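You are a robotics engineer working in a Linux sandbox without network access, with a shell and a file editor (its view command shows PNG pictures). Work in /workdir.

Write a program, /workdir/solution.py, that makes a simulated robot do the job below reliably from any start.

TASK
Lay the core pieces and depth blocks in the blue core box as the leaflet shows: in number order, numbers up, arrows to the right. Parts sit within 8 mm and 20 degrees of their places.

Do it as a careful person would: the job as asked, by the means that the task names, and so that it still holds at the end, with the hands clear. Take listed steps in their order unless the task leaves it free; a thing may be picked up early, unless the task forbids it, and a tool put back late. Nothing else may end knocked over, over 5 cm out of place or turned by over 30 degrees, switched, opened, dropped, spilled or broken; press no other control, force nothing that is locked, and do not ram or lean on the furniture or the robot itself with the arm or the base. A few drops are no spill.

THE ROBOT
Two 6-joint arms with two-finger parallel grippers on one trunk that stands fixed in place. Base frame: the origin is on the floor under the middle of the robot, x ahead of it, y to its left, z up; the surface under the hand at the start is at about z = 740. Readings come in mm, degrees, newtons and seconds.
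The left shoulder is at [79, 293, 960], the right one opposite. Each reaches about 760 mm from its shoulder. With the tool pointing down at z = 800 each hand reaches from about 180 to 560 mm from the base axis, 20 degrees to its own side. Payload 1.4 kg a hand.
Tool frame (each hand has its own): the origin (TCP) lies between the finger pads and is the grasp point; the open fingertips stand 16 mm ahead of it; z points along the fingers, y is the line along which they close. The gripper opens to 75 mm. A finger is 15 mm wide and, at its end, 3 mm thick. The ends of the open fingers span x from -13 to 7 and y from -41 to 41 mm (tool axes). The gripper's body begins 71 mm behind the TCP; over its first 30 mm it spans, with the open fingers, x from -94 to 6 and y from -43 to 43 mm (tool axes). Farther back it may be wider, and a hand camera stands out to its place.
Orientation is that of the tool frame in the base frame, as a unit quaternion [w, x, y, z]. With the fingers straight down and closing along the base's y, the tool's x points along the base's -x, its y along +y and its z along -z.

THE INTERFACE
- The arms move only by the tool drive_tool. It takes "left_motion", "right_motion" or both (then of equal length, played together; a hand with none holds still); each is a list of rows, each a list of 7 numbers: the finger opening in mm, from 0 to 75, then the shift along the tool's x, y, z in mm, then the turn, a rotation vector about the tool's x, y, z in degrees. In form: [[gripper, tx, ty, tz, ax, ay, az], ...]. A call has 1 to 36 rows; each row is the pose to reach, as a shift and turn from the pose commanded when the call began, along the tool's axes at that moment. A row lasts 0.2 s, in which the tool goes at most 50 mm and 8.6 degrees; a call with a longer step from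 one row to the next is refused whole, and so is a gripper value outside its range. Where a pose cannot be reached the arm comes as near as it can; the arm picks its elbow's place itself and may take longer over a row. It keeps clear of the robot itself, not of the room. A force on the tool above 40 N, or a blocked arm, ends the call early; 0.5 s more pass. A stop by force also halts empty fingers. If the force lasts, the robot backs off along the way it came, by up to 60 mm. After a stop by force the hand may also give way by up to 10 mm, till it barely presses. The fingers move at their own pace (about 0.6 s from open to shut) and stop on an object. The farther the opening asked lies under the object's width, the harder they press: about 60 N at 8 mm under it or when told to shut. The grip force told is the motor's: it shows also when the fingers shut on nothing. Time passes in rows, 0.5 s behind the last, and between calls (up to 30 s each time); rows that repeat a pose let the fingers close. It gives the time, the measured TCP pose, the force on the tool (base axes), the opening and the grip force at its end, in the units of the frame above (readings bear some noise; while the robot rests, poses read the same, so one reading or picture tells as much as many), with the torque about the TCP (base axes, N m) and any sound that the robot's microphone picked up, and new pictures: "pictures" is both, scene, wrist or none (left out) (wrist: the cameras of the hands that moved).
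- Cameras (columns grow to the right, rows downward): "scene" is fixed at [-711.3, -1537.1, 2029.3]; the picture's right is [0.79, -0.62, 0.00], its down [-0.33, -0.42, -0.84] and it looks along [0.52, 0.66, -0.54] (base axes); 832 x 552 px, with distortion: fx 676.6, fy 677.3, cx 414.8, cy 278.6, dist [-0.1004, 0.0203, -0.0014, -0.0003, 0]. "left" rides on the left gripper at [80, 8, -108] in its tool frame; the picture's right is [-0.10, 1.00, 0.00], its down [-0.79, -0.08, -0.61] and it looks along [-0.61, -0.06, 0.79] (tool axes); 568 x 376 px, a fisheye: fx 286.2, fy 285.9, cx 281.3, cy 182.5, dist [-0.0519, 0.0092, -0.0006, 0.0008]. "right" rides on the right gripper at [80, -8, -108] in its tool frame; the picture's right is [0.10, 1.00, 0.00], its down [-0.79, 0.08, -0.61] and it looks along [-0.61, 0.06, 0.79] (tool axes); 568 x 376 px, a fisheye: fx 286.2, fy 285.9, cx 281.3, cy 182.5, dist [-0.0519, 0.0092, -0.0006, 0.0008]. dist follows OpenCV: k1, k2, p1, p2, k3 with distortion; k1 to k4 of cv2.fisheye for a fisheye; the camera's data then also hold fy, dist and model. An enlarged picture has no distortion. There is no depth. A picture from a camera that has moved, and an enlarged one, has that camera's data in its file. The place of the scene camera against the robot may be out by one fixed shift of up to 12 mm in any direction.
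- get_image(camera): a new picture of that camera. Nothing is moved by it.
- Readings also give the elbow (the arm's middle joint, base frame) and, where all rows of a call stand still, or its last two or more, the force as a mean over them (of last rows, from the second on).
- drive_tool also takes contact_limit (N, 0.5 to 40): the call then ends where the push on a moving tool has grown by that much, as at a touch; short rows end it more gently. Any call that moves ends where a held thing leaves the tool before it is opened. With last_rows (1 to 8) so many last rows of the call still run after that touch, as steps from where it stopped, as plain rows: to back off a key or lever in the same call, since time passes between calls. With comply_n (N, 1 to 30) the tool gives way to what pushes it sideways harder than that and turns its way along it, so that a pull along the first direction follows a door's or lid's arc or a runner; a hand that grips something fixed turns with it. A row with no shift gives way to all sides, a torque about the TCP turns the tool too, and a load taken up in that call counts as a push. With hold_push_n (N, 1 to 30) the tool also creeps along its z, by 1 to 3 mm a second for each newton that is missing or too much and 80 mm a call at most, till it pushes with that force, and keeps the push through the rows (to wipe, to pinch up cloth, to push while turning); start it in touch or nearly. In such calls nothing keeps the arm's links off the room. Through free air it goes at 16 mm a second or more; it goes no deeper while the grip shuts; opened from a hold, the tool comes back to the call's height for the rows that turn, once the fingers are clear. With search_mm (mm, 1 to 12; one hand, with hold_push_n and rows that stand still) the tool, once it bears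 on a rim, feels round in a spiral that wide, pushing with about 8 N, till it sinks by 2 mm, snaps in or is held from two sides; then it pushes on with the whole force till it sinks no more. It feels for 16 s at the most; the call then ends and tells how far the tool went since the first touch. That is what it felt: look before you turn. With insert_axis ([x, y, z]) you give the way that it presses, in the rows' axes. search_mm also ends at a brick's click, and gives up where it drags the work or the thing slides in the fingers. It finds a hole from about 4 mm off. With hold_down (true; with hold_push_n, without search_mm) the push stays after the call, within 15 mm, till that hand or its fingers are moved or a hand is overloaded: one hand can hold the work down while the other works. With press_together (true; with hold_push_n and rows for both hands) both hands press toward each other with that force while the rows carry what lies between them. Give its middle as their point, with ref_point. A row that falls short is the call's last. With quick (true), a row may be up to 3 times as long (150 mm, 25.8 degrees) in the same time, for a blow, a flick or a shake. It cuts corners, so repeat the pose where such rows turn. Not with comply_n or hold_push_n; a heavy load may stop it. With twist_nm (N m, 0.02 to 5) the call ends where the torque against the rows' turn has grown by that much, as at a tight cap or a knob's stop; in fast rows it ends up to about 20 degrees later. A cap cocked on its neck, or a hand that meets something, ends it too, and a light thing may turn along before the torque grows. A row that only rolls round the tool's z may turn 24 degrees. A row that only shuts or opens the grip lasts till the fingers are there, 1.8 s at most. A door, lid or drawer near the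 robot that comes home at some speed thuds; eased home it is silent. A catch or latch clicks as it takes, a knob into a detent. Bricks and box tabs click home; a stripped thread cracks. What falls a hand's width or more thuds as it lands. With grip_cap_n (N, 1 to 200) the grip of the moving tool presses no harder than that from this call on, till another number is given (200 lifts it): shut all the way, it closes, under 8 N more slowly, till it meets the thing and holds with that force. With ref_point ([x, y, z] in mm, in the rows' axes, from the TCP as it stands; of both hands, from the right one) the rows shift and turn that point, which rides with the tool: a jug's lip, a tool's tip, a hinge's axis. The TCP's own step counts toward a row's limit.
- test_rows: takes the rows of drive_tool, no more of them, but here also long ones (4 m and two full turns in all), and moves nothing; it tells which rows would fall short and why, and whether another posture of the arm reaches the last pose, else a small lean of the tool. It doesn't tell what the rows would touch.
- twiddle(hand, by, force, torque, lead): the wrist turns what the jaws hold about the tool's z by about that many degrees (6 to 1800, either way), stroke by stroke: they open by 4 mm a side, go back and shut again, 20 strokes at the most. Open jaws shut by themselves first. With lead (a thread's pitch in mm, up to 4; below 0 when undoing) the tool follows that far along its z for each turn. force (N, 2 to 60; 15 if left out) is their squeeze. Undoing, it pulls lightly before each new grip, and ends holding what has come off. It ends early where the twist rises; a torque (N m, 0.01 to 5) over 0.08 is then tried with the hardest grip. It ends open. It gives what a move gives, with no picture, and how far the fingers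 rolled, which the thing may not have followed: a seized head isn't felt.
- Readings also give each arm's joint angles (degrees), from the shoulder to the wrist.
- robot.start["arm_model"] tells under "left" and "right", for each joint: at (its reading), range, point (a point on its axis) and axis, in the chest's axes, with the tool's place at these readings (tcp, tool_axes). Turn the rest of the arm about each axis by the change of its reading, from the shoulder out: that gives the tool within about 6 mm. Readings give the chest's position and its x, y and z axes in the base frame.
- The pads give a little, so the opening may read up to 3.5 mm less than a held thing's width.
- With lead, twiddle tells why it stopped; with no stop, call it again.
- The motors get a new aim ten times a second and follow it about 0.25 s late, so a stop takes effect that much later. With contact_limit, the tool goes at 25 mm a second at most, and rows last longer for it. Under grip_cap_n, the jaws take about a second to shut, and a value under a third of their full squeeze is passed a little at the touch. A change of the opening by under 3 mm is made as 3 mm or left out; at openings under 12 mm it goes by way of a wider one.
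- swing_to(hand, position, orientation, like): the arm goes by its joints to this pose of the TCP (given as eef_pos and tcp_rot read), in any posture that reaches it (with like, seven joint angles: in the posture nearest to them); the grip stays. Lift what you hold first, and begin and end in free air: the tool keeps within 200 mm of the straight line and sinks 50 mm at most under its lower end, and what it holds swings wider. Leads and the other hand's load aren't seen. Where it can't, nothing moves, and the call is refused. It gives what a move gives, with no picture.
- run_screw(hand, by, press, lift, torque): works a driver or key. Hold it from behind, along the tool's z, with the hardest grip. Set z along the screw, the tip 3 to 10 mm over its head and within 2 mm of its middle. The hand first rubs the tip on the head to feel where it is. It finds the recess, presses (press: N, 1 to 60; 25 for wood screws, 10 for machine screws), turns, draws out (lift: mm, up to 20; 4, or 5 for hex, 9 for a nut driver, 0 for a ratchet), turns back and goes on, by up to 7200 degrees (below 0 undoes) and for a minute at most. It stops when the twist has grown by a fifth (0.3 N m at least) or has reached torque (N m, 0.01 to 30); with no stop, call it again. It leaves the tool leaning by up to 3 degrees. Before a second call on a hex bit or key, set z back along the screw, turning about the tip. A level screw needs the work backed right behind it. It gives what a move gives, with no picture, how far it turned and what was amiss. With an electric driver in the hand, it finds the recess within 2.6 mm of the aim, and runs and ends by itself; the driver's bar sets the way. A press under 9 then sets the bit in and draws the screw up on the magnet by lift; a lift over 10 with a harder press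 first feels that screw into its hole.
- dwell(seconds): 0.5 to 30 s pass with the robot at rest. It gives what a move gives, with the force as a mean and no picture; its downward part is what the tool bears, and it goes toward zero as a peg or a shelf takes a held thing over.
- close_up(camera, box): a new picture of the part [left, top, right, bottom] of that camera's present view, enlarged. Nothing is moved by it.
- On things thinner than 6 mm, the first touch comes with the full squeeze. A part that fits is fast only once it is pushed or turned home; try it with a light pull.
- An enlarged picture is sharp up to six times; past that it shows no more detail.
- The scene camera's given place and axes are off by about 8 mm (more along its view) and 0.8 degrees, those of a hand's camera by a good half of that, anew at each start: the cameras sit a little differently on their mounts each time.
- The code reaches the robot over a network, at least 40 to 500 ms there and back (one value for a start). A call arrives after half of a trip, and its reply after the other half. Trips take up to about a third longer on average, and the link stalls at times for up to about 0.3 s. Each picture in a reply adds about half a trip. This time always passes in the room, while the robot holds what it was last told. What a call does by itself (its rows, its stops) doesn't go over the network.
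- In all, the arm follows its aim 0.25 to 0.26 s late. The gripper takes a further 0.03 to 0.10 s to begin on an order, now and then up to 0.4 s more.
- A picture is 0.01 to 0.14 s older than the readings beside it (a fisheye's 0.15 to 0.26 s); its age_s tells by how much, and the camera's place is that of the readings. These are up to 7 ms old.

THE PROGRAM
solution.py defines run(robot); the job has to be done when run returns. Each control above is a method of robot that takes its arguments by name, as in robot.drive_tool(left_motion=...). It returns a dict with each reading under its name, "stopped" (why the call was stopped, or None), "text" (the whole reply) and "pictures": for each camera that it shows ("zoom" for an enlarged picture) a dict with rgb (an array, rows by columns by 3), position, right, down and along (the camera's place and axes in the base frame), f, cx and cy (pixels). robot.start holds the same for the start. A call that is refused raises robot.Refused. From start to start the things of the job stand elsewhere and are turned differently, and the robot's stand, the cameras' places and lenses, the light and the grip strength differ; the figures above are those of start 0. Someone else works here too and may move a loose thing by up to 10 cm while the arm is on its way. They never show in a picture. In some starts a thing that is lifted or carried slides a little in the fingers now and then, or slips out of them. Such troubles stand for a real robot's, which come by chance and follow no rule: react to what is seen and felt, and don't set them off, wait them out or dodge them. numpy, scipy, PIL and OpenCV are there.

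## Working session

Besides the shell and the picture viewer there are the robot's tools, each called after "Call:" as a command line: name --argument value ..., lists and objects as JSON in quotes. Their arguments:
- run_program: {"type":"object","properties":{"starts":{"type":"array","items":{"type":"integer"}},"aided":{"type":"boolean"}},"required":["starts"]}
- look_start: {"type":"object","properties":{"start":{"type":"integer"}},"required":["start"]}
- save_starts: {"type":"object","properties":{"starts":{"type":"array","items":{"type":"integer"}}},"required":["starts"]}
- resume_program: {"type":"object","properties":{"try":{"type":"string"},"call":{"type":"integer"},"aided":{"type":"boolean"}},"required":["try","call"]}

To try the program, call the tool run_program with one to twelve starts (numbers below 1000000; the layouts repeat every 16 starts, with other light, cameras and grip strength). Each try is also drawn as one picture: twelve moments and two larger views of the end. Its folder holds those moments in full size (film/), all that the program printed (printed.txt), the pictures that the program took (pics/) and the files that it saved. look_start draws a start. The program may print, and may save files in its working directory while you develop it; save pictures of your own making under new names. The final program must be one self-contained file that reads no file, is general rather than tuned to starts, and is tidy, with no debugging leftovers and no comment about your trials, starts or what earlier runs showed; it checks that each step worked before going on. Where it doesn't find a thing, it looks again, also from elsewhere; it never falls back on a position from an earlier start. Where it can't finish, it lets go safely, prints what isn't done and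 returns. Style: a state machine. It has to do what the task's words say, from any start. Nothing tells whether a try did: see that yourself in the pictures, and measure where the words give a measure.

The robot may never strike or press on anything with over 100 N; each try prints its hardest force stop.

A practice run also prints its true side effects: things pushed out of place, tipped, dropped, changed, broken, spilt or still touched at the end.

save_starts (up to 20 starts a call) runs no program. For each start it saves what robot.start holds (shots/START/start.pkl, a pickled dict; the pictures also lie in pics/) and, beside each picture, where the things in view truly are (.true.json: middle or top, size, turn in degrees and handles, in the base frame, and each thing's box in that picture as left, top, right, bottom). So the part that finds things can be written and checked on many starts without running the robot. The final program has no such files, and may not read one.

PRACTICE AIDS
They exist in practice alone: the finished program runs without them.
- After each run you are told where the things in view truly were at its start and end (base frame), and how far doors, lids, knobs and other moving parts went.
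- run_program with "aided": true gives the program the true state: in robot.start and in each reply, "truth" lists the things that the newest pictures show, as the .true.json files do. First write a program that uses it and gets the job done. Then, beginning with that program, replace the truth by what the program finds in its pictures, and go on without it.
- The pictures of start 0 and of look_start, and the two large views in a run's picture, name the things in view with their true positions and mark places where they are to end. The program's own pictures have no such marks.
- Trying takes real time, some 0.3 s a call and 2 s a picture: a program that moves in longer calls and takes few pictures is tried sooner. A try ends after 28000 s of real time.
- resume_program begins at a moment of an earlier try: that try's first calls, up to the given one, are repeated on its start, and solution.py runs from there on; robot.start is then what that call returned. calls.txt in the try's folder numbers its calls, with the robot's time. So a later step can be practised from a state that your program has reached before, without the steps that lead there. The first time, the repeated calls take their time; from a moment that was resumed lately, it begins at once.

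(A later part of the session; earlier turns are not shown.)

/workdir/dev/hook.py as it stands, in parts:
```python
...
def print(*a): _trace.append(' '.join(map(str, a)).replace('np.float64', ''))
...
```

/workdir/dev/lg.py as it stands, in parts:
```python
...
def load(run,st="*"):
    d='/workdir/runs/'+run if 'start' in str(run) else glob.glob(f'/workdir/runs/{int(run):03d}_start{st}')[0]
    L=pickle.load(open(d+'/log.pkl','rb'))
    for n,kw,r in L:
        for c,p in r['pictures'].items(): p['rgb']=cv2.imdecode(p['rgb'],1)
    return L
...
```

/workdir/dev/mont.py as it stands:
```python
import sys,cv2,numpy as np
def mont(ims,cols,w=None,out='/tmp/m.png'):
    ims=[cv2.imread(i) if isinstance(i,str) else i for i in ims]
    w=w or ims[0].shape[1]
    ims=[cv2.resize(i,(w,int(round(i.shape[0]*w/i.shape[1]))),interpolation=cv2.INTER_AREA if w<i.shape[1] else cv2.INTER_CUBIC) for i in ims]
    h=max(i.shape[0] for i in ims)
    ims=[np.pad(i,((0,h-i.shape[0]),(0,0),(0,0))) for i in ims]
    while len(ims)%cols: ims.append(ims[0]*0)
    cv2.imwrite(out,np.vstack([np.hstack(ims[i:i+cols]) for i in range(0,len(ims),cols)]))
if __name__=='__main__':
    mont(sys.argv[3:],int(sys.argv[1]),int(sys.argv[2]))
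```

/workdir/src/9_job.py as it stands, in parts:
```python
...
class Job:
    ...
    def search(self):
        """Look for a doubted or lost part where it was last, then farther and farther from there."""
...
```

```bash
cd /workdir; cat src/9_job.py
```

```text
# ----------------------------------------------------------------------------- the job

TOUCH = 14.0
PUSH = 25.0
OVER_END_WALL = 31.0
TRIES_PER_PART = 30
# Shift and turn up to which a part counts as in its place: when just laid, and later on.
WELL_LAID = (5.2, 10.0)
IN_PLACE = (6.2, 15.0)


def halves(holder):
    """The middles of the holder's two halves, at the height of the parts."""
    return apply(holder.pose, np.array([(60, 0, 25.0), (-60, 0, 25.0)]))


def backed_off(tool):
    """The pose from which leaning fingers slip round a part, and to which they leave it, without rubbing it."""
    closing = tool[:3, 1]
    return pose(22 * unit((0, 0, 1) - closing[2] * closing)) @ tool


class State(Enum):
    SURVEY = auto()
    CHOOSE = auto()
    RELOCATE = auto()
    SEARCH = auto()
    APPROACH = auto()
    GRASP = auto()
    CARRY = auto()
    DIVERT = auto()
    LOWER = auto()
    SHIFT = auto()
    RELEASE = auto()
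    INSPECT = auto()
    FINISH = auto()
    DONE = auto()


class Job:
    """The state machine: each state is the method of its name, which gives the next state."""

    def __init__(self, robot):
        self.robot = robot
        self.arms = [Arm(robot, "left"), Arm(robot, "right")]
        self.site = Site(self.arms)
        self.parts = [Part(*entry) for entry in LEAFLET]
        self.planner = Planner(self.site, self.parts)
        self.tries = dict.fromkeys(self.parts, 0)
        self.laid, self.doubted = set(), set()
        self.located, self.astray, self.relocations = True, [], 0
        self.inspected = False
        self.part = None
        self.move = None
        self.holding = False
        self.setbacks = 0
        self.berth = None

    def run(self):
        state, refusals = State.SURVEY, 0
        while state is not State.DONE:
            try:
                state = getattr(self, state.name.lower())()
            except self.robot.Refused as refusal:
                print(f"A call was refused: {refusal}")
                refusals += 1
                if refusals > 8:
                    return self.report()
                state = State.FINISH if refusals > 5 else State.DIVERT if self.holding else state

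    # Moving and looking.

    def travel_height(self):
        tops = [apply(part.pose, part.corners)[:, 2].max() for part in self.parts
                if part.pose is not None and not (self.holding and part is self.part)]
        return max(tops + [TABLE + 60]) + 58

    def travel(self, arm, tool):
        """Go there; if something stops the arm, try a higher way. Tells whether it arrived."""
        for higher in (0, 30, 60):
            if arm.travel(tool, self.travel_height() + higher):
                return True
            if self.holding and not self.has_part():
                break
        return False

    def park(self, arm):
        """Bring the arm to its side of the table, unless it is there. Tells whether it is out of the way."""
        rest = pose((250, 490 * arm.sign, TABLE + 220)) @ turned(z=35 * arm.sign) @ DOWN
        if norm(difference(rest, arm.tool)[:3]) > 50:
            self.travel(arm, rest)
        return norm(difference(rest, arm.tool)[:3]) < 150

    def go(self, arm, tool):
        """Bring the tool there, with the other arm out of the way."""
        return all(self.park(other) for other in self.arms if other is not arm) and self.travel(arm, tool)

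    def go_to_see(self, arms, point, distance, headings=(0, 90, -90), slope=8):
        """Bring the camera of the arm that does it best over the point; gives that arm, or None."""
        choices = [(*self.planner.viewpoint(arm, point, distance, headings, slope), arm) for arm in arms]
        tool, cost, arm = min(choices, key=lambda choice: choice[1] - choice[2].sign * point[1] / 1000)
        if not self.holding:
            arm.opening = 75.0
        return arm if np.isfinite(cost) and self.go(arm, tool) else None

    def find_holder(self, arms, holder, near, moved=False):
        """Look for the box or a tray from high up, first over that point and then round it."""
        for shift in ((0, 0), (0, 90), (0, -90), (-80, 0), (80, 0), (0, 180), (0, -180)):
            arm = self.go_to_see(arms, np.r_[near + shift, TABLE], 370, (0,))
            if arm is not None and self.site.discover(self.take_view(arm), holder, self.parts, moved):
                return True
        print(f"The {holder.colour} was not found.")
        return False

    def take_view(self, arm):
        if self.holding:
            self.part.put(arm.tool @ inv(self.move.grip))
        return View(arm, arm.picture(WIDE))

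    def look(self, arm, wanted=None):
        """Take a picture and bring all it shows up to date, above all the wanted part. Tells whether it showed."""
        view = self.take_view(arm)
        self.located, self.astray = self.site.locate(view, self.parts)
        if not self.located:
            return False
        finder = Finder(view, self.site.found, self.parts)
        if self.holding:
            tool = view.pose @ inv(arm.camera_mount(arm.error))
            sighting = finder.measure_held(wanted, tool, tool @ inv(self.move.grip))
            if sighting.score > THERE:
                finder.accept(sighting)
                self.move.grip = inv(sighting.pose) @ tool
        elif wanted is not None and wanted.pose is not None:
            finder.confirm(wanted)
        for part in self.parts:
            if part is not wanted and part.pose is not None and not finder.track(part):
                self.doubted.add(part)
        finder.search(thorough=wanted is not None and wanted.pose is None)
        self.doubted -= {part for part in self.parts if part.sighted_in is view}
        return wanted is None or wanted.sighted_in is view

    # What is known of the parts.

    def worth_trying(self):
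        return [part for part in self.parts if self.tries[part] < TRIES_PER_PART]

    def unsure(self):
        return [part for part in self.worth_trying() if part.pose is None or part in self.doubted]

    def offset(self, part):
        """Shift and turn of the part from its place in the leaflet, in the box's axes."""
        return twist(inv(self.site.box.seat_pose(ROWS[part.row], part.along)) @ part.pose)

    def is_home(self, part):
        if part.pose is None:
            return False
        shift, turn = IN_PLACE if part in self.laid or self.tries[part] > 5 else WELL_LAID
        offset = self.offset(part)
        return norm(offset[:3]) < shift and norm(offset[3:]) < turn

    def lies_at(self, part, target, holder):
        """Whether the part is seated so near the target that it need not leave its channel."""
        return (part.holder is holder and norm(part.pose[:3, 3] - target[:3, 3]) < 15
                and part.pose[:3, 0] @ target[:3, 0] > 0.95)

    # The part in hand.

    def has_part(self):
        return abs(self.move.arm.gap - self.move.width + 1) < 6

    def reached(self, tool, tolerance):
        """Whether the tool has got to that pose; if not, plans avoid the pose from now on."""
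        arm = self.move.arm
        miss = difference(tool, arm.tool)
        if max(norm(miss[:3]), norm(miss[3:])) > tolerance:
            self.planner.failures[arm].append(tool)
            return False
        return True

    def withdraw(self):
        """Rise from the part with open fingers, and see how it lies."""
        arm = self.move.arm
        arm.move(backed_off(arm.tool), shifted(z=HOVER - 22) @ backed_off(arm.tool), step=12)
        self.look(arm, self.part)
        return State.CHOOSE

    def dropped(self):
        """The part has left the fingers somewhere under the hand."""
        print(f"The {self.part.name} slipped out of the hand.")
        arm = self.move.arm
        self.holding = False
        self.part.put(None)
        self.part.last_seen = arm.tool[:3, 3]
        arm.set_fingers(self.move.width + 2 * RELEASE_PLAY)
        return State.CHOOSE

    def set_back(self):
        """Something went amiss with the part in hand: try once more, then put it down elsewhere."""
        self.setbacks += 1
        return State.DIVERT if self.setbacks % 2 == 0 else State.CARRY

    def set_down(self, tool):
        """Slide the part along just over its seat, pushing back a neighbour that lies too near, and seat it."""
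        arm = self.move.arm
        arm.move(shifted(z=2) @ tool, tool, contact_limit=PUSH)
        arm.settle(tool, 1.2, contact_limit=TOUCH)
        self.reached(tool, 6)
        return State.RELEASE

    def release_tool(self, where):
        """The tool's pose for letting the part go there."""
        tool = where @ self.move.grip
        return shifted(z=self.planner.headroom(self.part, tool, self.move.width)) @ tool

    def report(self):
        undone = [part.name for part in self.parts if not self.is_home(part)]
        print("Not in place: " + ", ".join(undone) if undone else "All parts lie in the box as the leaflet shows.")

    # What to move next.

    def best_move(self, part, homeward):
        return (self.planner.plan(part, part.pose, homeward)
                or self.planner.plan(part, part.pose, homeward, slack=SLACK))

    def next_move(self, waiting):
        """The first waiting part with its move, or what has to be moved before it."""
        planner, box, part = self.planner, self.site.box, waiting[0]
        home = planner.home(part)
        if not self.lies_at(part, home, box) and planner.berth(part, home, box, True) is None:
            # A stranger goes first; between two rightful neighbours, the later one makes room.
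            blockers = planner.touching(part, home) or [part]
            blocker = min(blockers, key=lambda other: (self.is_home(other), other.along < part.along))
            return blocker, self.best_move(blocker, False)
        if part.row == len(ROWS) - 1:
            # The last free channel is about to be filled: what needs it as a resting place goes first.
            for later in waiting[1:]:
                move = planner.plan(later, later.pose)
                if move is not None and (later.holder is box or not move.final) and lean_of(later.pose) < 12:
                    move = planner.plan(later, later.pose, False)
                    if move is not None and move.cost < 30:
                        return later, move
        move = self.best_move(part, True)
        loose = [other for other in planner.touching(part, part.pose) if other.holder is None]
        return (loose[0], self.best_move(loose[0], False)) if move is None and loose else (part, move)

    # The states.

    def survey(self):
        """Find the box and the trays, and learn how each camera sits on its hand."""
        site = self.site
        site.forget()
        for arm, own_tray in zip(self.arms, site.holders[1:]):
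            if not self.find_holder([arm], site.box, np.array([420, 30 * arm.sign])):
                return State.FINISH
            for along in (30, 0, 60):
                point = apply(site.box.pose, np.array([-along * arm.sign, -10, 15.0]))[0]
                if self.go_to_see([arm], point, 270, (0,), 32):
                    site.locate(self.take_view(arm), self.parts)
                    if site.learn_fingers(View(arm, arm.picture(FINGERTIPS))):
                        break
            if not self.find_holder([arm], own_tray, np.array([420, 340 * arm.sign])):
                return State.FINISH
            for point in halves(own_tray):
                if self.go_to_see([arm], point, 230, (90, -90)):
                    self.look(arm)
        return State.CHOOSE

    def choose(self):
        """Take up the first part of the leaflet that is not in its place, or what is in its way."""
        if self.astray:
            return State.RELOCATE
        if self.unsure():
            return State.SEARCH
        self.laid = {part for part in self.parts if self.is_home(part)}
        waiting = [part for part in self.worth_trying() if part not in self.laid]
        if not waiting:
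            return State.FINISH if self.inspected else State.INSPECT
        self.inspected = False
        self.tries[waiting[0]] += 1
        if self.tries[waiting[0]] == TRIES_PER_PART // 2:
            return State.SURVEY
        self.part, self.move = self.next_move(waiting)
        if self.move is None:
            self.doubted.add(self.part)
            return State.CHOOSE
        return State.APPROACH

    def relocate(self):
        """Find the holders again that no longer show where they were; if that has not helped, start afresh."""
        astray, self.astray = self.astray, []
        self.relocations += 1
        if self.relocations % 2 == 0 and not self.holding:
            return State.SURVEY if self.relocations < 12 else State.FINISH
        for holder in astray:
            self.find_holder([self.move.arm] if self.holding else self.arms, holder, holder.pose[:2, 3], moved=True)
        return self.set_back() if self.holding else State.CHOOSE

    def search(self):
        """Look for a doubted or lost part where it was last, then farther and farther from there."""
        part, doubted = self.unsure()[0], set(self.doubted)
        if part.last_seen is None:
            trays = sorted(self.site.holders[1:], key=lambda tray: sum(other.holder is tray for other in self.parts))
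            likely = [point for tray in trays for point in halves(tray)]
        else:
            likely = [np.r_[part.last_seen[:2], TABLE + 25]]
        spots = grid((240, 360, 480, 600), np.arange(-600, 601, 150), [TABLE + 25]).reshape(-1, 3)
        stops = [(point, headings) for headings in ((90, -90), (0,)) for point in likely]
        stops += [(spot, (0, 90, -90)) for spot in sorted(spots, key=lambda spot: norm(spot - likely[0]))]
        for point, headings in stops:
            arm = self.go_to_see(self.arms, point, 230, headings)
            found = arm is not None and self.look(arm, part)
            self.doubted &= doubted
            if found or not self.located:
                self.tries[part] += not found
                return State.CHOOSE
        self.tries[part] += TRIES_PER_PART // 2
        return State.SURVEY

    def approach(self):
        """Hover over the part and see that it still lies as planned for."""
        part, move, arm = self.part, self.move, self.move.arm
        expected, was_home = part.pose, self.is_home(part)
        plays = np.array([7, 5.5, 4.5, RELEASE_PLAY])
        clear = [min(1, self.planner.clearance(part, expected @ move.grip, move.width + 2 * play)) for play in plays]
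        arm.opening = move.width + 2 * plays[np.argmax(clear >= np.max(clear) - 0.2)]
        if not (self.go(arm, shifted(z=HOVER) @ expected @ move.grip) and self.look(arm, part)):
            return State.CHOOSE
        change = difference(part.pose, expected)
        as_planned = norm(change[:3]) < 8 and norm(change[3:]) < 7 and self.is_home(part) == was_home
        return State.GRASP if as_planned else State.CHOOSE

    def grasp(self):
        """Go down round the part, shut the fingers, and check that it is between them."""
        part, move, arm = self.part, self.move, self.move.arm
        tool = part.pose @ move.grip
        arm.move(shifted(z=21) @ backed_off(tool), backed_off(tool), tool, contact_limit=TOUCH)
        if norm(difference(tool, arm.tool)[:3]) < 6:
            arm.settle(tool, contact_limit=TOUCH)
        if self.reached(tool, 4):
            opening = arm.opening
            arm.set_fingers(0)
            if self.has_part():
                self.holding, self.setbacks, part.guessed = True, 0, False
                slip = twist(inv(tool) @ arm.tool)
                move.grip = move.grip @ pose(slip[:3] * (1, 0, 1), slip[3:] * (1, 1, 0))
                return State.SHIFT if self.lies_at(part, move.target, move.holder) else State.CARRY
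            self.planner.failures[arm].append(tool)
            arm.set_fingers(opening)
        return self.withdraw()

    def carry(self):
        """Bring the part over its channel, and measure it in the fingers and its neighbours below."""
        part, move, arm = self.part, self.move, self.move.arm
        self.go(arm, shifted(z=HOVER) @ move.target @ move.grip)
        for _ in range(3):
            if not self.has_part():
                return self.dropped()
            measured = self.look(arm, part)
            possible = self.planner.adapt(part, move)
            self.berth = self.planner.berth(part, move.target, move.holder, move.final)
            if self.setbacks >= 6:
                self.berth = self.berth or Berth(move.target, move.target, move.target)
                return State.LOWER
            if not self.located:
                return State.RELOCATE
            if self.berth is None or not possible:
                self.setbacks += 1
                return State.DIVERT
            hover = shifted(z=HOVER) @ self.berth.entry @ move.grip
            miss = difference(hover, arm.tool)
            if measured and norm(miss[:3]) < 20 and norm(miss[3:]) < 7:
                return State.LOWER
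            arm.move(shifted(z=12) @ hover, hover)
        return self.set_back() if move.final else State.LOWER

    def divert(self):
        """Choose a free channel for the part in hand instead of the place that it was meant for."""
        move, part = self.move, self.part
        self.doubted |= set(self.planner.touching(part, move.target))
        self.planner.shunned.append(move.target[:3, 3])
        self.move = self.planner.plan(part, move.arm.tool @ inv(move.grip), False, move, SLACK) or move
        return State.CARRY

    def lower(self):
        """Let the part down clear of its neighbour and of the end wall, then slide it to its place."""
        arm = self.move.arm
        final = self.release_tool(self.berth.final)
        entry, passage = (shifted(*where[:3, 3] - self.berth.final[:3, 3]) @ final
                          for where in (self.berth.entry, self.berth.passage))
        legs = [([shifted(z=HOVER - 6) @ entry, shifted(z=3) @ entry], TOUCH)]
        if norm(entry - passage) > 0.5:
            over_wall = shifted(z=OVER_END_WALL)
            legs = [([shifted(z=HOVER - 6) @ entry, over_wall @ entry], TOUCH), ([over_wall @ passage], PUSH),
                    ([shifted(z=3) @ passage], TOUCH)]
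        for waypoints, limit in legs:
            arm.move(*waypoints, contact_limit=limit)
            if not self.has_part():
                return self.dropped()
            if difference(waypoints[-1], arm.tool)[2] < -5:
                return self.set_back() if self.setbacks < 6 else State.RELEASE
        return self.set_down(final)

    def shift(self):
        """Slide or roll the part without taking it out of its channel."""
        arm, target = self.move.arm, self.move.target
        self.berth = Berth(target, target, target)
        final = self.release_tool(target)
        arm.move(shifted(z=5) @ arm.tool, shifted(z=5) @ final, contact_limit=PUSH)
        return self.set_down(final) if self.has_part() else self.dropped()

    def release(self):
        """Let go; the part counts as doubtful till it is seen again."""
        part, move, arm = self.part, self.move, self.move.arm
        arm.set_fingers(move.width + 2 * RELEASE_PLAY)
        part.put(self.berth.final, move.holder)
        part.last_seen = part.pose[:3, 3]
        self.holding, self.relocations = False, 0
        self.planner.shunned.clear()
        self.doubted.add(part)
        return self.withdraw()

    def inspect(self):
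        """See every part once more; one that does not show in its place is looked at more closely."""
        self.doubted = set(self.parts)
        for along in (-115, 0, 115):
            arm = self.go_to_see(self.arms, apply(self.site.box.pose, np.array([along, 0, 30.0]))[0], 230, (90, -90))
            if arm is not None:
                self.look(arm)
        self.inspected = True
        return State.CHOOSE

    def finish(self):
        """Set down what may still be in the hand, take the arms away, and tell how things stand."""
        if self.holding:
            arm = self.move.arm
            height = (arm.tool @ inv(self.move.grip))[2, 3] - TABLE - RADIUS
            arm.move(shifted(z=-height) @ arm.tool, contact_limit=TOUCH)
            arm.set_fingers(self.move.width + 2 * RELEASE_PLAY)
            self.holding = False
            self.part.put(None)
        for arm in self.arms:
            self.park(arm)
        self.report()
        return State.DONE


def run(robot):
    Job(robot).run()
```

```bash
cd /workdir; cat > dev/map2.py <<'E'
import json,re,collections
M=json.load(open('runs/020_start33/map.json'))
print(M[0][3][:900]); print(M[100][3][:900])
T=collections.defaultdict(dict)
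reasons=collections.Counter()
for az,z,h,t in M:
    m=re.search(r'would fall short: rows? ([\d, ]+)',t)
    if m:
        rows=[int(x) for x in re.findall(r'\d+',m.group(1))]
        why=re.findall(r'\(row (\d+): ([^;)]*)',t)
        w=why[0][1] if why else '?'
        reasons[w[:60]]+=1
        T[(az,z)][h]='%d%s'%(260-5*(rows[0]-1),'b' if 'body' in w else 'o' if 'other' in w else 'x')
    else: T[(az,z)][h]='-'
print(reasons)
hs=(-90,-60,-30,0,30,60,90)
print(hs)
for k,v in T.items(): print(k,' '.join('%5s'%v[h] for h in hs))
E
python3 dev/map2.py; cat runs/020_start33/printed.txt | head -20 | cut -c1-700
```

```text
right hand would fall short: row 19, 20, 21, 22, 23, 24, 25, 26, 27, 28, 29, 30, 31, 32, 33, 34, 35, 36 (row 19: the arm would meet the robot's body; short by 4.0 mm and 0.0 degrees; no clear posture reaches the last pose from here)
right hand would fall short: row 32, 33, 34, 35, 36 (row 32: the arm would meet the robot's body; short by 3.0 mm and 0.0 degrees; no clear posture reaches the last pose from here)
Counter({"the arm would meet the robot's body": 168})
(-90, -60, -30, 0, 30, 60, 90)
(-60, 775)  215b  190b  160b  170b  180b  220b  225b
(-60, 830)  205b  185b  160b  165b  180b  210b  215b
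(-60, 860)  195b  180b  160b  160b  180b  200b  205b
(-60, 900)  130b  115b  120b  150b   95b  120b  125b
(-60, 960)  110b  105b     -   85b   85b  105b  105b
(-30, 775)  215b  190b  180b  155b  140b  160b  180b
(-30, 830)  195b  175b  170b  165b  125b  150b  170b
(-30, 860)  170b  165b  160b  160b  125b  145b  160b
(-30, 900)  130b  115b  115b  150b  100b  115b  125b
(-30, 960)  110b  105b     -   85b   85b  105b  105b
(0, 775)  160b  155b  135b  140b  135b  155b  160b
(0, 830)  150b  145b  145b  165b  130b  145b  150b
(0, 860)  140b  140b  135b  160b  125b  140b  140b
(0, 900)  125b  115b  115b  150b  100b  115b  125b
(0, 960)  110b  105b     -   85b   85b  105b  105b
(30, 775)  180b  155b  145b  160b  180b  190b  230b
(30, 830)  170b  150b  145b  165b  170b  175b  190b
(30, 860)  160b  145b  135b  160b  160b  165b  165b
(30, 900)  125b  115b  115b  150b  100b  115b  125b
(30, 960)  105b  105b     -   85b     -  100b  105b
(55, 775)  245b  195b  230b  260b  260b  260b  260b
(55, 830)  235b  195b  225b  255b  260b  260b  260b
(55, 860)  230b  195b  215b  240b  250b  255b  240b
(55, 900)  125b  115b  115b  145b  110b  115b  125b
(55, 960)  105b  105b     -   85b     -  100b  105b
[[60.0, -300.0, 919.0], [78.0, -290.0, 960.0], [122.0, -267.0, 1219.0], [343.0, -148.0, 1203.0], [378.0, -129.0, 1129.0], [344.0, -148.0, 1094.0]]
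right hand would fall short: row 19, 20, 21, 22, 23, 24, 25, 26, 27, 28, 29, 30, 31, 32, 33, 34, 35, 36 (row 19: the arm would meet the robot's body; short by 4.0 mm and 0.0 degrees; no clear posture reaches the last pose from here)
{'stopped': None, 'right hand would fall short': "row 32, 33, 34, 35, 36 (row 32: the arm would meet the robot's body; short by 7.0 mm and 0.0 degrees; no clear posture reaches the last pose from here)"}
```

```bash
cd /workdir; cat dev/b1.py; cat dev/dv.py; cat dev/hook.py; cat dev/tr.sh; ls runs
```

```text
from dv import *
import re,os
for d in sorted(glob.glob('../runs/01[3-9]*')):
    L=pickle.load(open(d+'/log.pkl','rb'));n=0;out=[]
    for i,(nm,kw,r) in enumerate(L):
        if nm=='drive_tool' and 'as far as the arm can' in r['text']:
            s=list(kw)[0].split('_')[0];t=[l for l in r['text'].split('\n') if 'as far as' in l][0];n+=1
            if n<3: out.append('%d %s %s %s'%(i,s[0],np.round(r[s+'_eef_pos']),t[t.index('(row'):][:110]))
    if n: print(os.path.basename(d),n,out)
import sys;sys.path.insert(0,'/workdir')
from solution import *
from builtins import print
import pickle,time,json,glob
from mont import mont
from lg import load,zooms
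np.set_printoptions(suppress=True,precision=1,linewidth=200)
def draw(view,bodies,k=2,txt=''):
    im=cv2.resize(view.rgb[...,::-1],None,fx=k,fy=k,interpolation=cv2.INTER_CUBIC)
    m=cv2.resize(view.free,None,fx=k,fy=k);cv2.drawContours(im,cv2.findContours((m>.5).astype(np.uint8),cv2.RETR_LIST,cv2.CHAIN_APPROX_SIMPLE)[0],-1,(0,255,255))
    bodies=[b for b in bodies if b.pose is not None]
    for b in bodies:
        P,D=view.edges(b,b.pose,[o for o in bodies if o is not b or isinstance(b,Holder)])
        for u in (view.project(P)+.5)*k-.5: cv2.circle(im,tuple((u*8).round().astype(int).tolist()),8,(255,0,255) if isinstance(b,Holder) else (0,255,0) if b.holder else (0,0,255),-1,cv2.LINE_AA,3)
    cv2.putText(im,txt,(5,25),0,.8,(0,0,255),2)
    return im
def yaw(T): return np.degrees(np.arctan2(T[1,0],T[0,0]))
def desc(p):
    if p.pose is None: return p.mark+':?'
    T=p.pose;return '%s:%s y%.0f r%.0f p%.0f%s'%(p.mark,T[:3,3].round(1),yaw(T),np.degrees(np.arctan2(T[2,1],T[2,2])),np.degrees(np.arcsin(T[2,0])),('' if p.holder else ' LOOSE')+' GUESS'*int(p.guessed))


# ===== development hook
import pickle, time, traceback
np.set_printoptions(suppress=True, precision=1, linewidth=200)
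STOP_AT = None
HACK = None
MAX_CALLS = 1000
_print = print; _trace = []
def print(*a): _trace.append(' '.join(map(str, a)).replace('np.float64', ''))
class Rec:
    def __init__(s, robot): s._r = robot; s.start = robot.start; s.log = [('start', {}, robot.start)]; s.Refused = robot.Refused; s.t = 0; s.notes = []
    def __getattr__(s, n):
        def f(**kw):
            r = getattr(s._r, n)(**kw); s.log.append((n, kw, r)); s.t = r.get('time', s.t)
            if r.get('stopped'): print('   STOPPED', len(s.log) - 1, r['stopped'])
            return r
        return f
    def save(s):
        out = []
        for n, kw, r in s.log:
            r = dict(r); r['pictures'] = {c: {k: (cv2.imencode('.png', v, [cv2.IMWRITE_PNG_COMPRESSION, 3])[1] if k == 'rgb' else v) for k, v in p.items()} for c, p in (r.get('pictures') or {}).items()}
            out.append((n, kw, r))
        pickle.dump(out, open('log.pkl', 'wb')); pickle.dump(s.notes, open('notes.pkl', 'wb'))
def desc(p):
    if p.pose is None: return p.mark + ':?'
    T = p.pose
    return '%s:%s y%.0f r%.0f p%.0f%s' % (p.mark, T[:3, 3].round(1), np.degrees(np.arctan2(T[1, 0], T[0, 0])), np.degrees(np.arctan2(T[2, 1], T[2, 2])), np.degrees(np.arcsin(T[2, 0])), ('' if p.holder else ' LOOSE') + ' GUESS' * int(p.guessed))
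def instrument(job, rec):
    look = job.look; conclude = job.site.conclude; last = {}
    def conclude2(view, fit): last['fit'] = fit; return conclude(view, fit)
    job.site.conclude = conclude2
    def look2(arm, wanted=None):
        before = {p: p.pose for p in job.parts}; t = time.process_time(); bx = job.site.box.pose; d0 = set(job.doubted)
        rec.notes.append((len(rec.log), arm.side, job.site.state.copy(), job.site.covariance.copy(), [job.site.holders.index(h) for h in job.site.placed], [(p.rest, None if p.holder is None else job.site.holders.index(p.holder)) for p in job.parts], (job.parts.index(job.part), job.move.grip) if job.holding else None, None if wanted is None else job.parts.index(wanted), [p.guessed for p in job.parts]))
        v = look(arm, wanted)
        ch = ['DOUBT ' + p.mark for p in job.doubted - d0] + ([] if v or not job.located else ['NOT SEEN'])
        for p in job.parts:
            if job.holding and p is job.part: continue
            if (before[p] is None) != (p.pose is None) or (p.pose is not None and (norm(difference(p.pose, before[p])[:3]) > 3 or norm(difference(p.pose, before[p])[3:]) > 8)): ch.append(desc(p))
        print('   look', len(rec.log) - 1, arm.side, ('FAILED' if not job.located else 'ASTRAY' if job.astray else '') + str(np.round(list(last['fit'].shares.values()), 2).tolist()), last['fit'].state[43:46], '%.1fs' % (time.process_time() - t), 'BOX MOVED %s' % difference(job.site.box.pose, bx) if norm(difference(job.site.box.pose, bx)) > 2 else '', '; '.join(ch))
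        return v
    job.look = look2
    for st in State:
        if st is State.DONE: continue
        def wrap(st, f):
            def g():
                if STOP_AT and STOP_AT(job, st) or len(rec.log) > MAX_CALLS: return State.DONE
                t = time.process_time(); g0 = job.move.grip if job.move else None
                nxt = f(); m = job.move; info = ''
                if nxt is State.APPROACH or st is State.DIVERT:
                    T = job.part.pose @ m.grip; U = m.target @ m.grip
                    info = '%s | %s cost %.1f %s -> %s r%.0f tool z %s -> %s' % (desc(job.part), m.arm.side, m.cost, 'HOME' if m.final else 'relay', m.target[:3, 3].round(0), roll_of(m.target), (T[:3, 2] * 57.3).round(0)[:2], (U[:3, 2] * 57.3).round(0)[:2])
                elif st is State.GRASP: info = 'gap %.1f grip change %s F %s' % (m.arm.gap, twist(inv(g0) @ m.grip), m.arm.reply[m.arm.side + '_wrist_force'])
                elif st is State.CARRY and nxt is State.LOWER: info = 'gap %.1f grip change %s berth %s' % (m.arm.gap, twist(inv(g0) @ m.grip), np.array([(inv(m.target) @ b)[0, 3] for b in (job.berth.entry, job.berth.passage)]))
                elif nxt is State.RELEASE: info = 'miss %s F %s' % (twist(inv(job.berth.final) @ m.arm.tool @ inv(m.grip)), m.arm.reply[m.arm.side + '_wrist_force'])
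                elif st is State.RELEASE: info = desc(job.part) + ('' if job.part.pose is None else ' off %s' % (job.offset(job.part) if m.final else twist(inv(m.target) @ job.part.pose)))
                if info or not (st is State.APPROACH and nxt is State.GRASP or st is State.CHOOSE): print('%d t=%.0f %s>%s %s (%.1fs)' % (len(rec.log) - 1, rec.t, st.name, nxt.name, info, time.process_time() - t))
                return nxt
            return g
        setattr(job, st.name.lower(), wrap(st, getattr(job, st.name.lower())))
def run(robot):
    rec = Rec(robot); job = Job(rec)
    if HACK: HACK(job)
    instrument(job, rec)
    try: job.run()
    except Exception: print(traceback.format_exc()); _print(traceback.format_exc()[-900:])
    for p in job.parts: print(desc(p), '' if p.pose is None else job.offset(p))
    print([(h.pose[:2, 3], round(np.degrees(np.arctan2(h.pose[1, 0], h.pose[0, 0])), 1)) for h in job.site.found]); print([a.error for a in job.arms])
    open('trace.txt', 'w').write('\n'.join(_trace) + '\n')
    o = np.array([job.offset(p) if p.pose is not None else np.full(6, 99.) for p in job.parts])
    _print('home', sum(map(job.is_home, job.parts)), 'along', o[:, 0].round(0).astype(int).tolist(), 'max', abs(o).max(0), 'moves', sum('>APPROACH' in l for l in _trace), 'failed looks', sum('FAILED' in l for l in _trace), 'stops', sum('STOPPED' in l for l in _trace), 'searches', sum('SEARCH>' in l for l in _trace), 'diverts', sum('DIVERT>' in l for l in _trace), 'calls', len(rec.log), [l for l in _trace if l[:1].isalpha()][:6])
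    rec.save()
#!/bin/bash
# tr.sh run from to : condensed trace
awk -v a=${2:-0} -v b=${3:-99999} '{n=($1=="look"||$1=="STOPPED")?$2:$1} n+0>=a && n+0<=b' /workdir/runs/$1/trace.txt | sed -E 's/\([0-9.]+s\)$//; s/ +/ /g; s/\[ /[/g; s/grip change/dg/; s/CHOOSE>APPROACH/PLAN/; s/GRASP>CARRY/GRASP/; s/CARRY>LOWER/CARRY/; s/LOWER>RELEASE/LOWER/; s/RELEASE>CHOOSE/REL/; s/tool z//; s/ t=[0-9]+//' | grep -v -E '^ look [0-9]+ (left|right) \[[0-9., ]*\] \[[-0-9. ]*\] [0-9.]*s $' | sed -E 's/stopped in row ([0-9]+) \((left|right) hand\): the force on the tool changed.*/touch row \1/; s/ x \(\(.*//' | cut -c1-${W:-200}
002_start2
003_start2
004_start0
005_start0
006_start0
007_start0
007_start14
007_start3
008_start6
009_start0
009_start6
010_start0
011_start0
011_start2
011_start6
011_start7
012_start2
012_start6
013_start17
013_start18
013_start20
013_start21
014_start21
014_start24
014_start25
014_start26
014_start27
014_start28
015_start26
017_start19
017_start26
017_start29
017_start30
017_start31
018_start32
018_start38
018_start42
019_start33
019_start39
019_start44
020_start33
```

```bash
cd /workdir/dev; cat > b1.py <<'E'
import pickle,glob,re,os,sys,numpy as np,collections
for d in sorted(glob.glob('../runs/'+(sys.argv[1] if len(sys.argv)>1 else '01[3-9]')+'*')):
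    if not os.path.exists(d+'/log.pkl'): continue
    L=pickle.load(open(d+'/log.pkl','rb'));n=0;out=[];C=collections.Counter()
    for i,(nm,kw,r) in enumerate(L):
        if nm=='drive_tool' and 'as far as the arm can' in r['text']:
            s=list(kw)[0].split('_')[0];t=[l for l in r['text'].split('\n') if 'as far as' in l][0];n+=1
            why=t[t.index('(row'):]
            k=re.sub(r'[\d.]+','#',why.split(';')[0])[8:50];C[k]+=1
            if C[k]<3: out.append('   %d %s %s %s'%(i,s[0],np.round(r[s+'_eef_pos']),why[:110]))
    if n: print(os.path.basename(d),dict(C));print('\n'.join(out))
E
python3 b1.py
```

```text
014_start26 {"the arm would meet the robot's body": 26}
   94 l [303. 368. 789.] (row 14: the arm would meet the robot's body; short by 2.0 mm and 6.0 degrees)
   95 l [303. 369. 789.] (row 1: the arm would meet the robot's body; short by 1.0 mm and 3.0 degrees)
017_start26 {"the arm would meet the robot's body": 2}
   239 l [223. 310. 860.] (row 19: the arm would meet the robot's body; short by 4.0 mm and 6.0 degrees)
   240 l [226. 314. 857.] (row 2: the arm would meet the robot's body; short by 10.0 mm and 0.0 degrees)
018_start42 {"the arm would meet the robot's body": 2}
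   340 l [223. 313. 859.] (row 19: the arm would meet the robot's body; short by 6.0 mm and 9.0 degrees)
   341 l [223. 313. 859.] (row 1: the arm would meet the robot's body; short by 5.0 mm and 3.0 degrees)
019_start33 {"the arm would meet the robot's body": 22}
   529 r [ 228. -340.  859.] (row 20: the arm would meet the robot's body; short by 4.0 mm and 9.0 degrees)
   532 r [ 231. -339.  830.] (row 2: the arm would meet the robot's body; short by 0.0 mm and 3.0 degrees)
019_start44 {"the arm can't take that pose from this pos": 2}
   224 l [353. 215. 774.] (row 1: the arm can't take that pose from this posture; short by 0.0 mm and 3.0 degrees)
   263 l [363. 213. 773.] (row 1: the arm can't take that pose from this posture; short by 0.0 mm and 3.0 degrees)
```

```bash
cd /workdir/dev; cat > b2.py <<'E'
import pickle,sys,numpy as np
from scipy.spatial.transform import Rotation as R
np.set_printoptions(suppress=True,precision=1,linewidth=200)
L=pickle.load(open('../runs/%s/log.pkl'%sys.argv[1],'rb'))
for i in map(int,sys.argv[2:]):
    nm,kw,r=L[i]
    if nm!='drive_tool': print(i,nm);continue
    s=list(kw)[0].split('_')[0];rows=np.array(kw[s+'_motion'])
    w,x,y,z=r[s+'_tcp_rot'];M=R.from_quat((x,y,z,w)).as_matrix()
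    print(i,s,len(rows),'last row',rows[-1],'pos',np.array(r[s+'_eef_pos']),'x',M[:,0].round(2).tolist(),'z',M[:,2].round(2).tolist(),'q',r[s+'_joint angles'],[l for l in r['text'].split('\n') if 'as far as' in l])
E
python3 b2.py 014_start26 91 92 93 94 95 96; W=170 ./tr.sh 014_start26 85 100; python3 b2.py 019_start44 222 223 224 225;  W=170 ./tr.sh 019_start44 215 230
```

```text
91 left 2 last row [38.   1.4 -1.1  0.7  0.1  0.3 -0. ] pos [314.  368.  777.1] x [-0.93, 0.07, 0.37] z [-0.37, 0.01, -0.93] q [-10.1, 43.4, 0.0, 102.1, 56.0, 94.1, -13.7] []
92 left 2 last row [38.  -1.6 -0.3 -1.2  0.1 -0.3 -0.2] pos [316.3 367.9 777.7] x [-0.93, 0.07, 0.37] z [-0.37, 0.0, -0.93] q [-10.2, 43.7, 0.0, 101.4, 56.4, 93.9, -13.5] []
93 left 3 last row [0. 0. 0. 0. 0. 0. 0.] pos [316.1 367.9 777.6] x [-0.93, 0.07, 0.37] z [-0.37, 0.0, -0.93] q [-10.2, 43.5, 0.0, 101.6, 56.2, 93.9, -13.4] []
94 left 17 last row [  0.   22.    1.1  -7.3  -2.  -58.3   0.6] pos [302.7 368.5 788.6] x [-0.92, 0.07, -0.4] z [0.39, -0.03, -0.92] q [-17.8, 4.7, 0.0, 149.9, 3.6, 81.6, -20.3] ["left hand out of reach, approached as far as the arm can: row 14 (row 14: the arm would meet the robot's body; short by 2.0 mm and 6.0 degrees)"]
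95 left 6 last row [  0.    4.5   1.7  -0.7  -0.5 -13.4   0.2] pos [302.7 368.6 788.6] x [-0.92, 0.07, -0.4] z [0.39, -0.03, -0.92] q [-17.8, 4.7, 0.0, 149.9, 3.6, 81.6, -20.3] ["left hand out of reach, approached as far as the arm can: row 1 (row 1: the arm would meet the robot's body; short by 1.0 mm and 3.0 degrees)"]
96 left 5 last row [  0.    4.5   1.6  -0.7  -0.5 -13.4   0.2] pos [302.7 368.6 788.6] x [-0.92, 0.07, -0.4] z [0.39, -0.03, -0.92] q [-17.8, 4.7, 0.0, 149.9, 3.6, 81.6, -20.3] ["left hand out of reach, approached as far as the arm can: row 1 (row 1: the arm would meet the robot's body; short by 1.0 mm and 3.0 degrees)"]
 look 85 left [0.97, 0.88] [0.6 -0.8 0. ] 0.3s NOT SEEN
 look 87 left [0.81, 0.89] [-0.2 -0.9 -0.2] 0.4s 4:[231.9 480.5 765. ] y-90 r2 p-0
87 SEARCH>CHOOSE 
87 PLAN 12.0:[298.2 365.3 764.8] y89 r91 p-3 | left cost 11.0 relay -> [298. 365. 765.] r30  [-23. -2.] -> [34. -2.] 
 look 89 left [0.86, 0.93] [0.4 0.7 -0.4] 0.3s DOUBT 12.7
93 GRASP>SHIFT gap 23.0 dg [-0.3 0. -0. 0. 0.2 -0. ] F [-1.7, -0.7, 1.3] 
98 SHIFT>RELEASE miss [-1.4 1.5 1.2 13.4 -0.1 0.6] F [1.2, -0.2, -1.7] 
222 left 6 last row [ 0.   2.2 16.7 41.8  2.   0.8 -0.8] pos [356.  213.1 778.5] x [-0.01, -1.0, -0.0] z [0.51, -0.0, -0.86] q [11.3, 13.0, 0.0, 157.9, -21.5, 95.6, 99.5] []
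223 left 3 last row [ 0.  -1.3  3.   2.8  0.4  0.2  0. ] pos [355.6 214.4 775.2] x [-0.01, -1.0, 0.01] z [0.52, -0.01, -0.85] q [10.7, 14.3, 0.0, 158.7, -24.1, 94.9, 99.0] []
224 left 3 last row [48.  0.  0.  0.  0.  0.  0.] pos [353.2 215.1 773.7] x [-0.01, -1.0, 0.0] z [0.51, -0.01, -0.86] q [10.7, 14.2, 0.0, 158.7, -23.4, 95.0, 98.8] ["left hand out of reach, approached as far as the arm can: row 1 (row 1: the arm can't take that pose from this posture; short by 0.0 mm and 3.0 degrees)"]
225 left 6 last row [ 48.   -0.2 -16.5 -50.8  -0.    0.   -0. ] pos [351.1 212.3 831.4] x [-0.01, -1.0, 0.0] z [0.51, -0.01, -0.86] q [11.5, -3.7, 0.0, 154.7, -1.2, 95.3, 99.4] []
218 GRASP gap 41.7 dg [-0.5 0. 0.1 0.4 0.1 0. ] F [-1.4, 2.7, 0.6] 
221 CARRY gap 41.7 dg [-0.7 0.3 -1.3 0.2 0.1 0.5] berth [0. 0.] 
223 LOWER miss [-0.2 0.5 1.3 0. 0.1 -0.4] F [-6.8, 1.6, 10.0] 
226 REL 5:[355.3 213.2 764.8] y90 r59 p0 GUESS off [0.9 -0.5 -2.1 7.3 0.1 0.1] 
226 PLAN 5:[355.3 213.2 764.8] y90 r59 p0 GUESS | left cost 9.8 relay -> [360. 213. 766.] r15  [-8. 0.] -> [34. -0.] 
 look 229 left [0.84, 0.94] [0.9 -0.1 0.3] 0.6s 5:[355.2 213.6 765.1] y90 r67 p-0 GUESS
229 APPROACH>CHOOSE 
229 PLAN 5:[355.2 213.6 765.1] y90 r67 p-0 GUESS | left cost 11.5 relay -> [360. 214. 767.] r23  [-8. 0.] -> [34. -0.] 
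```

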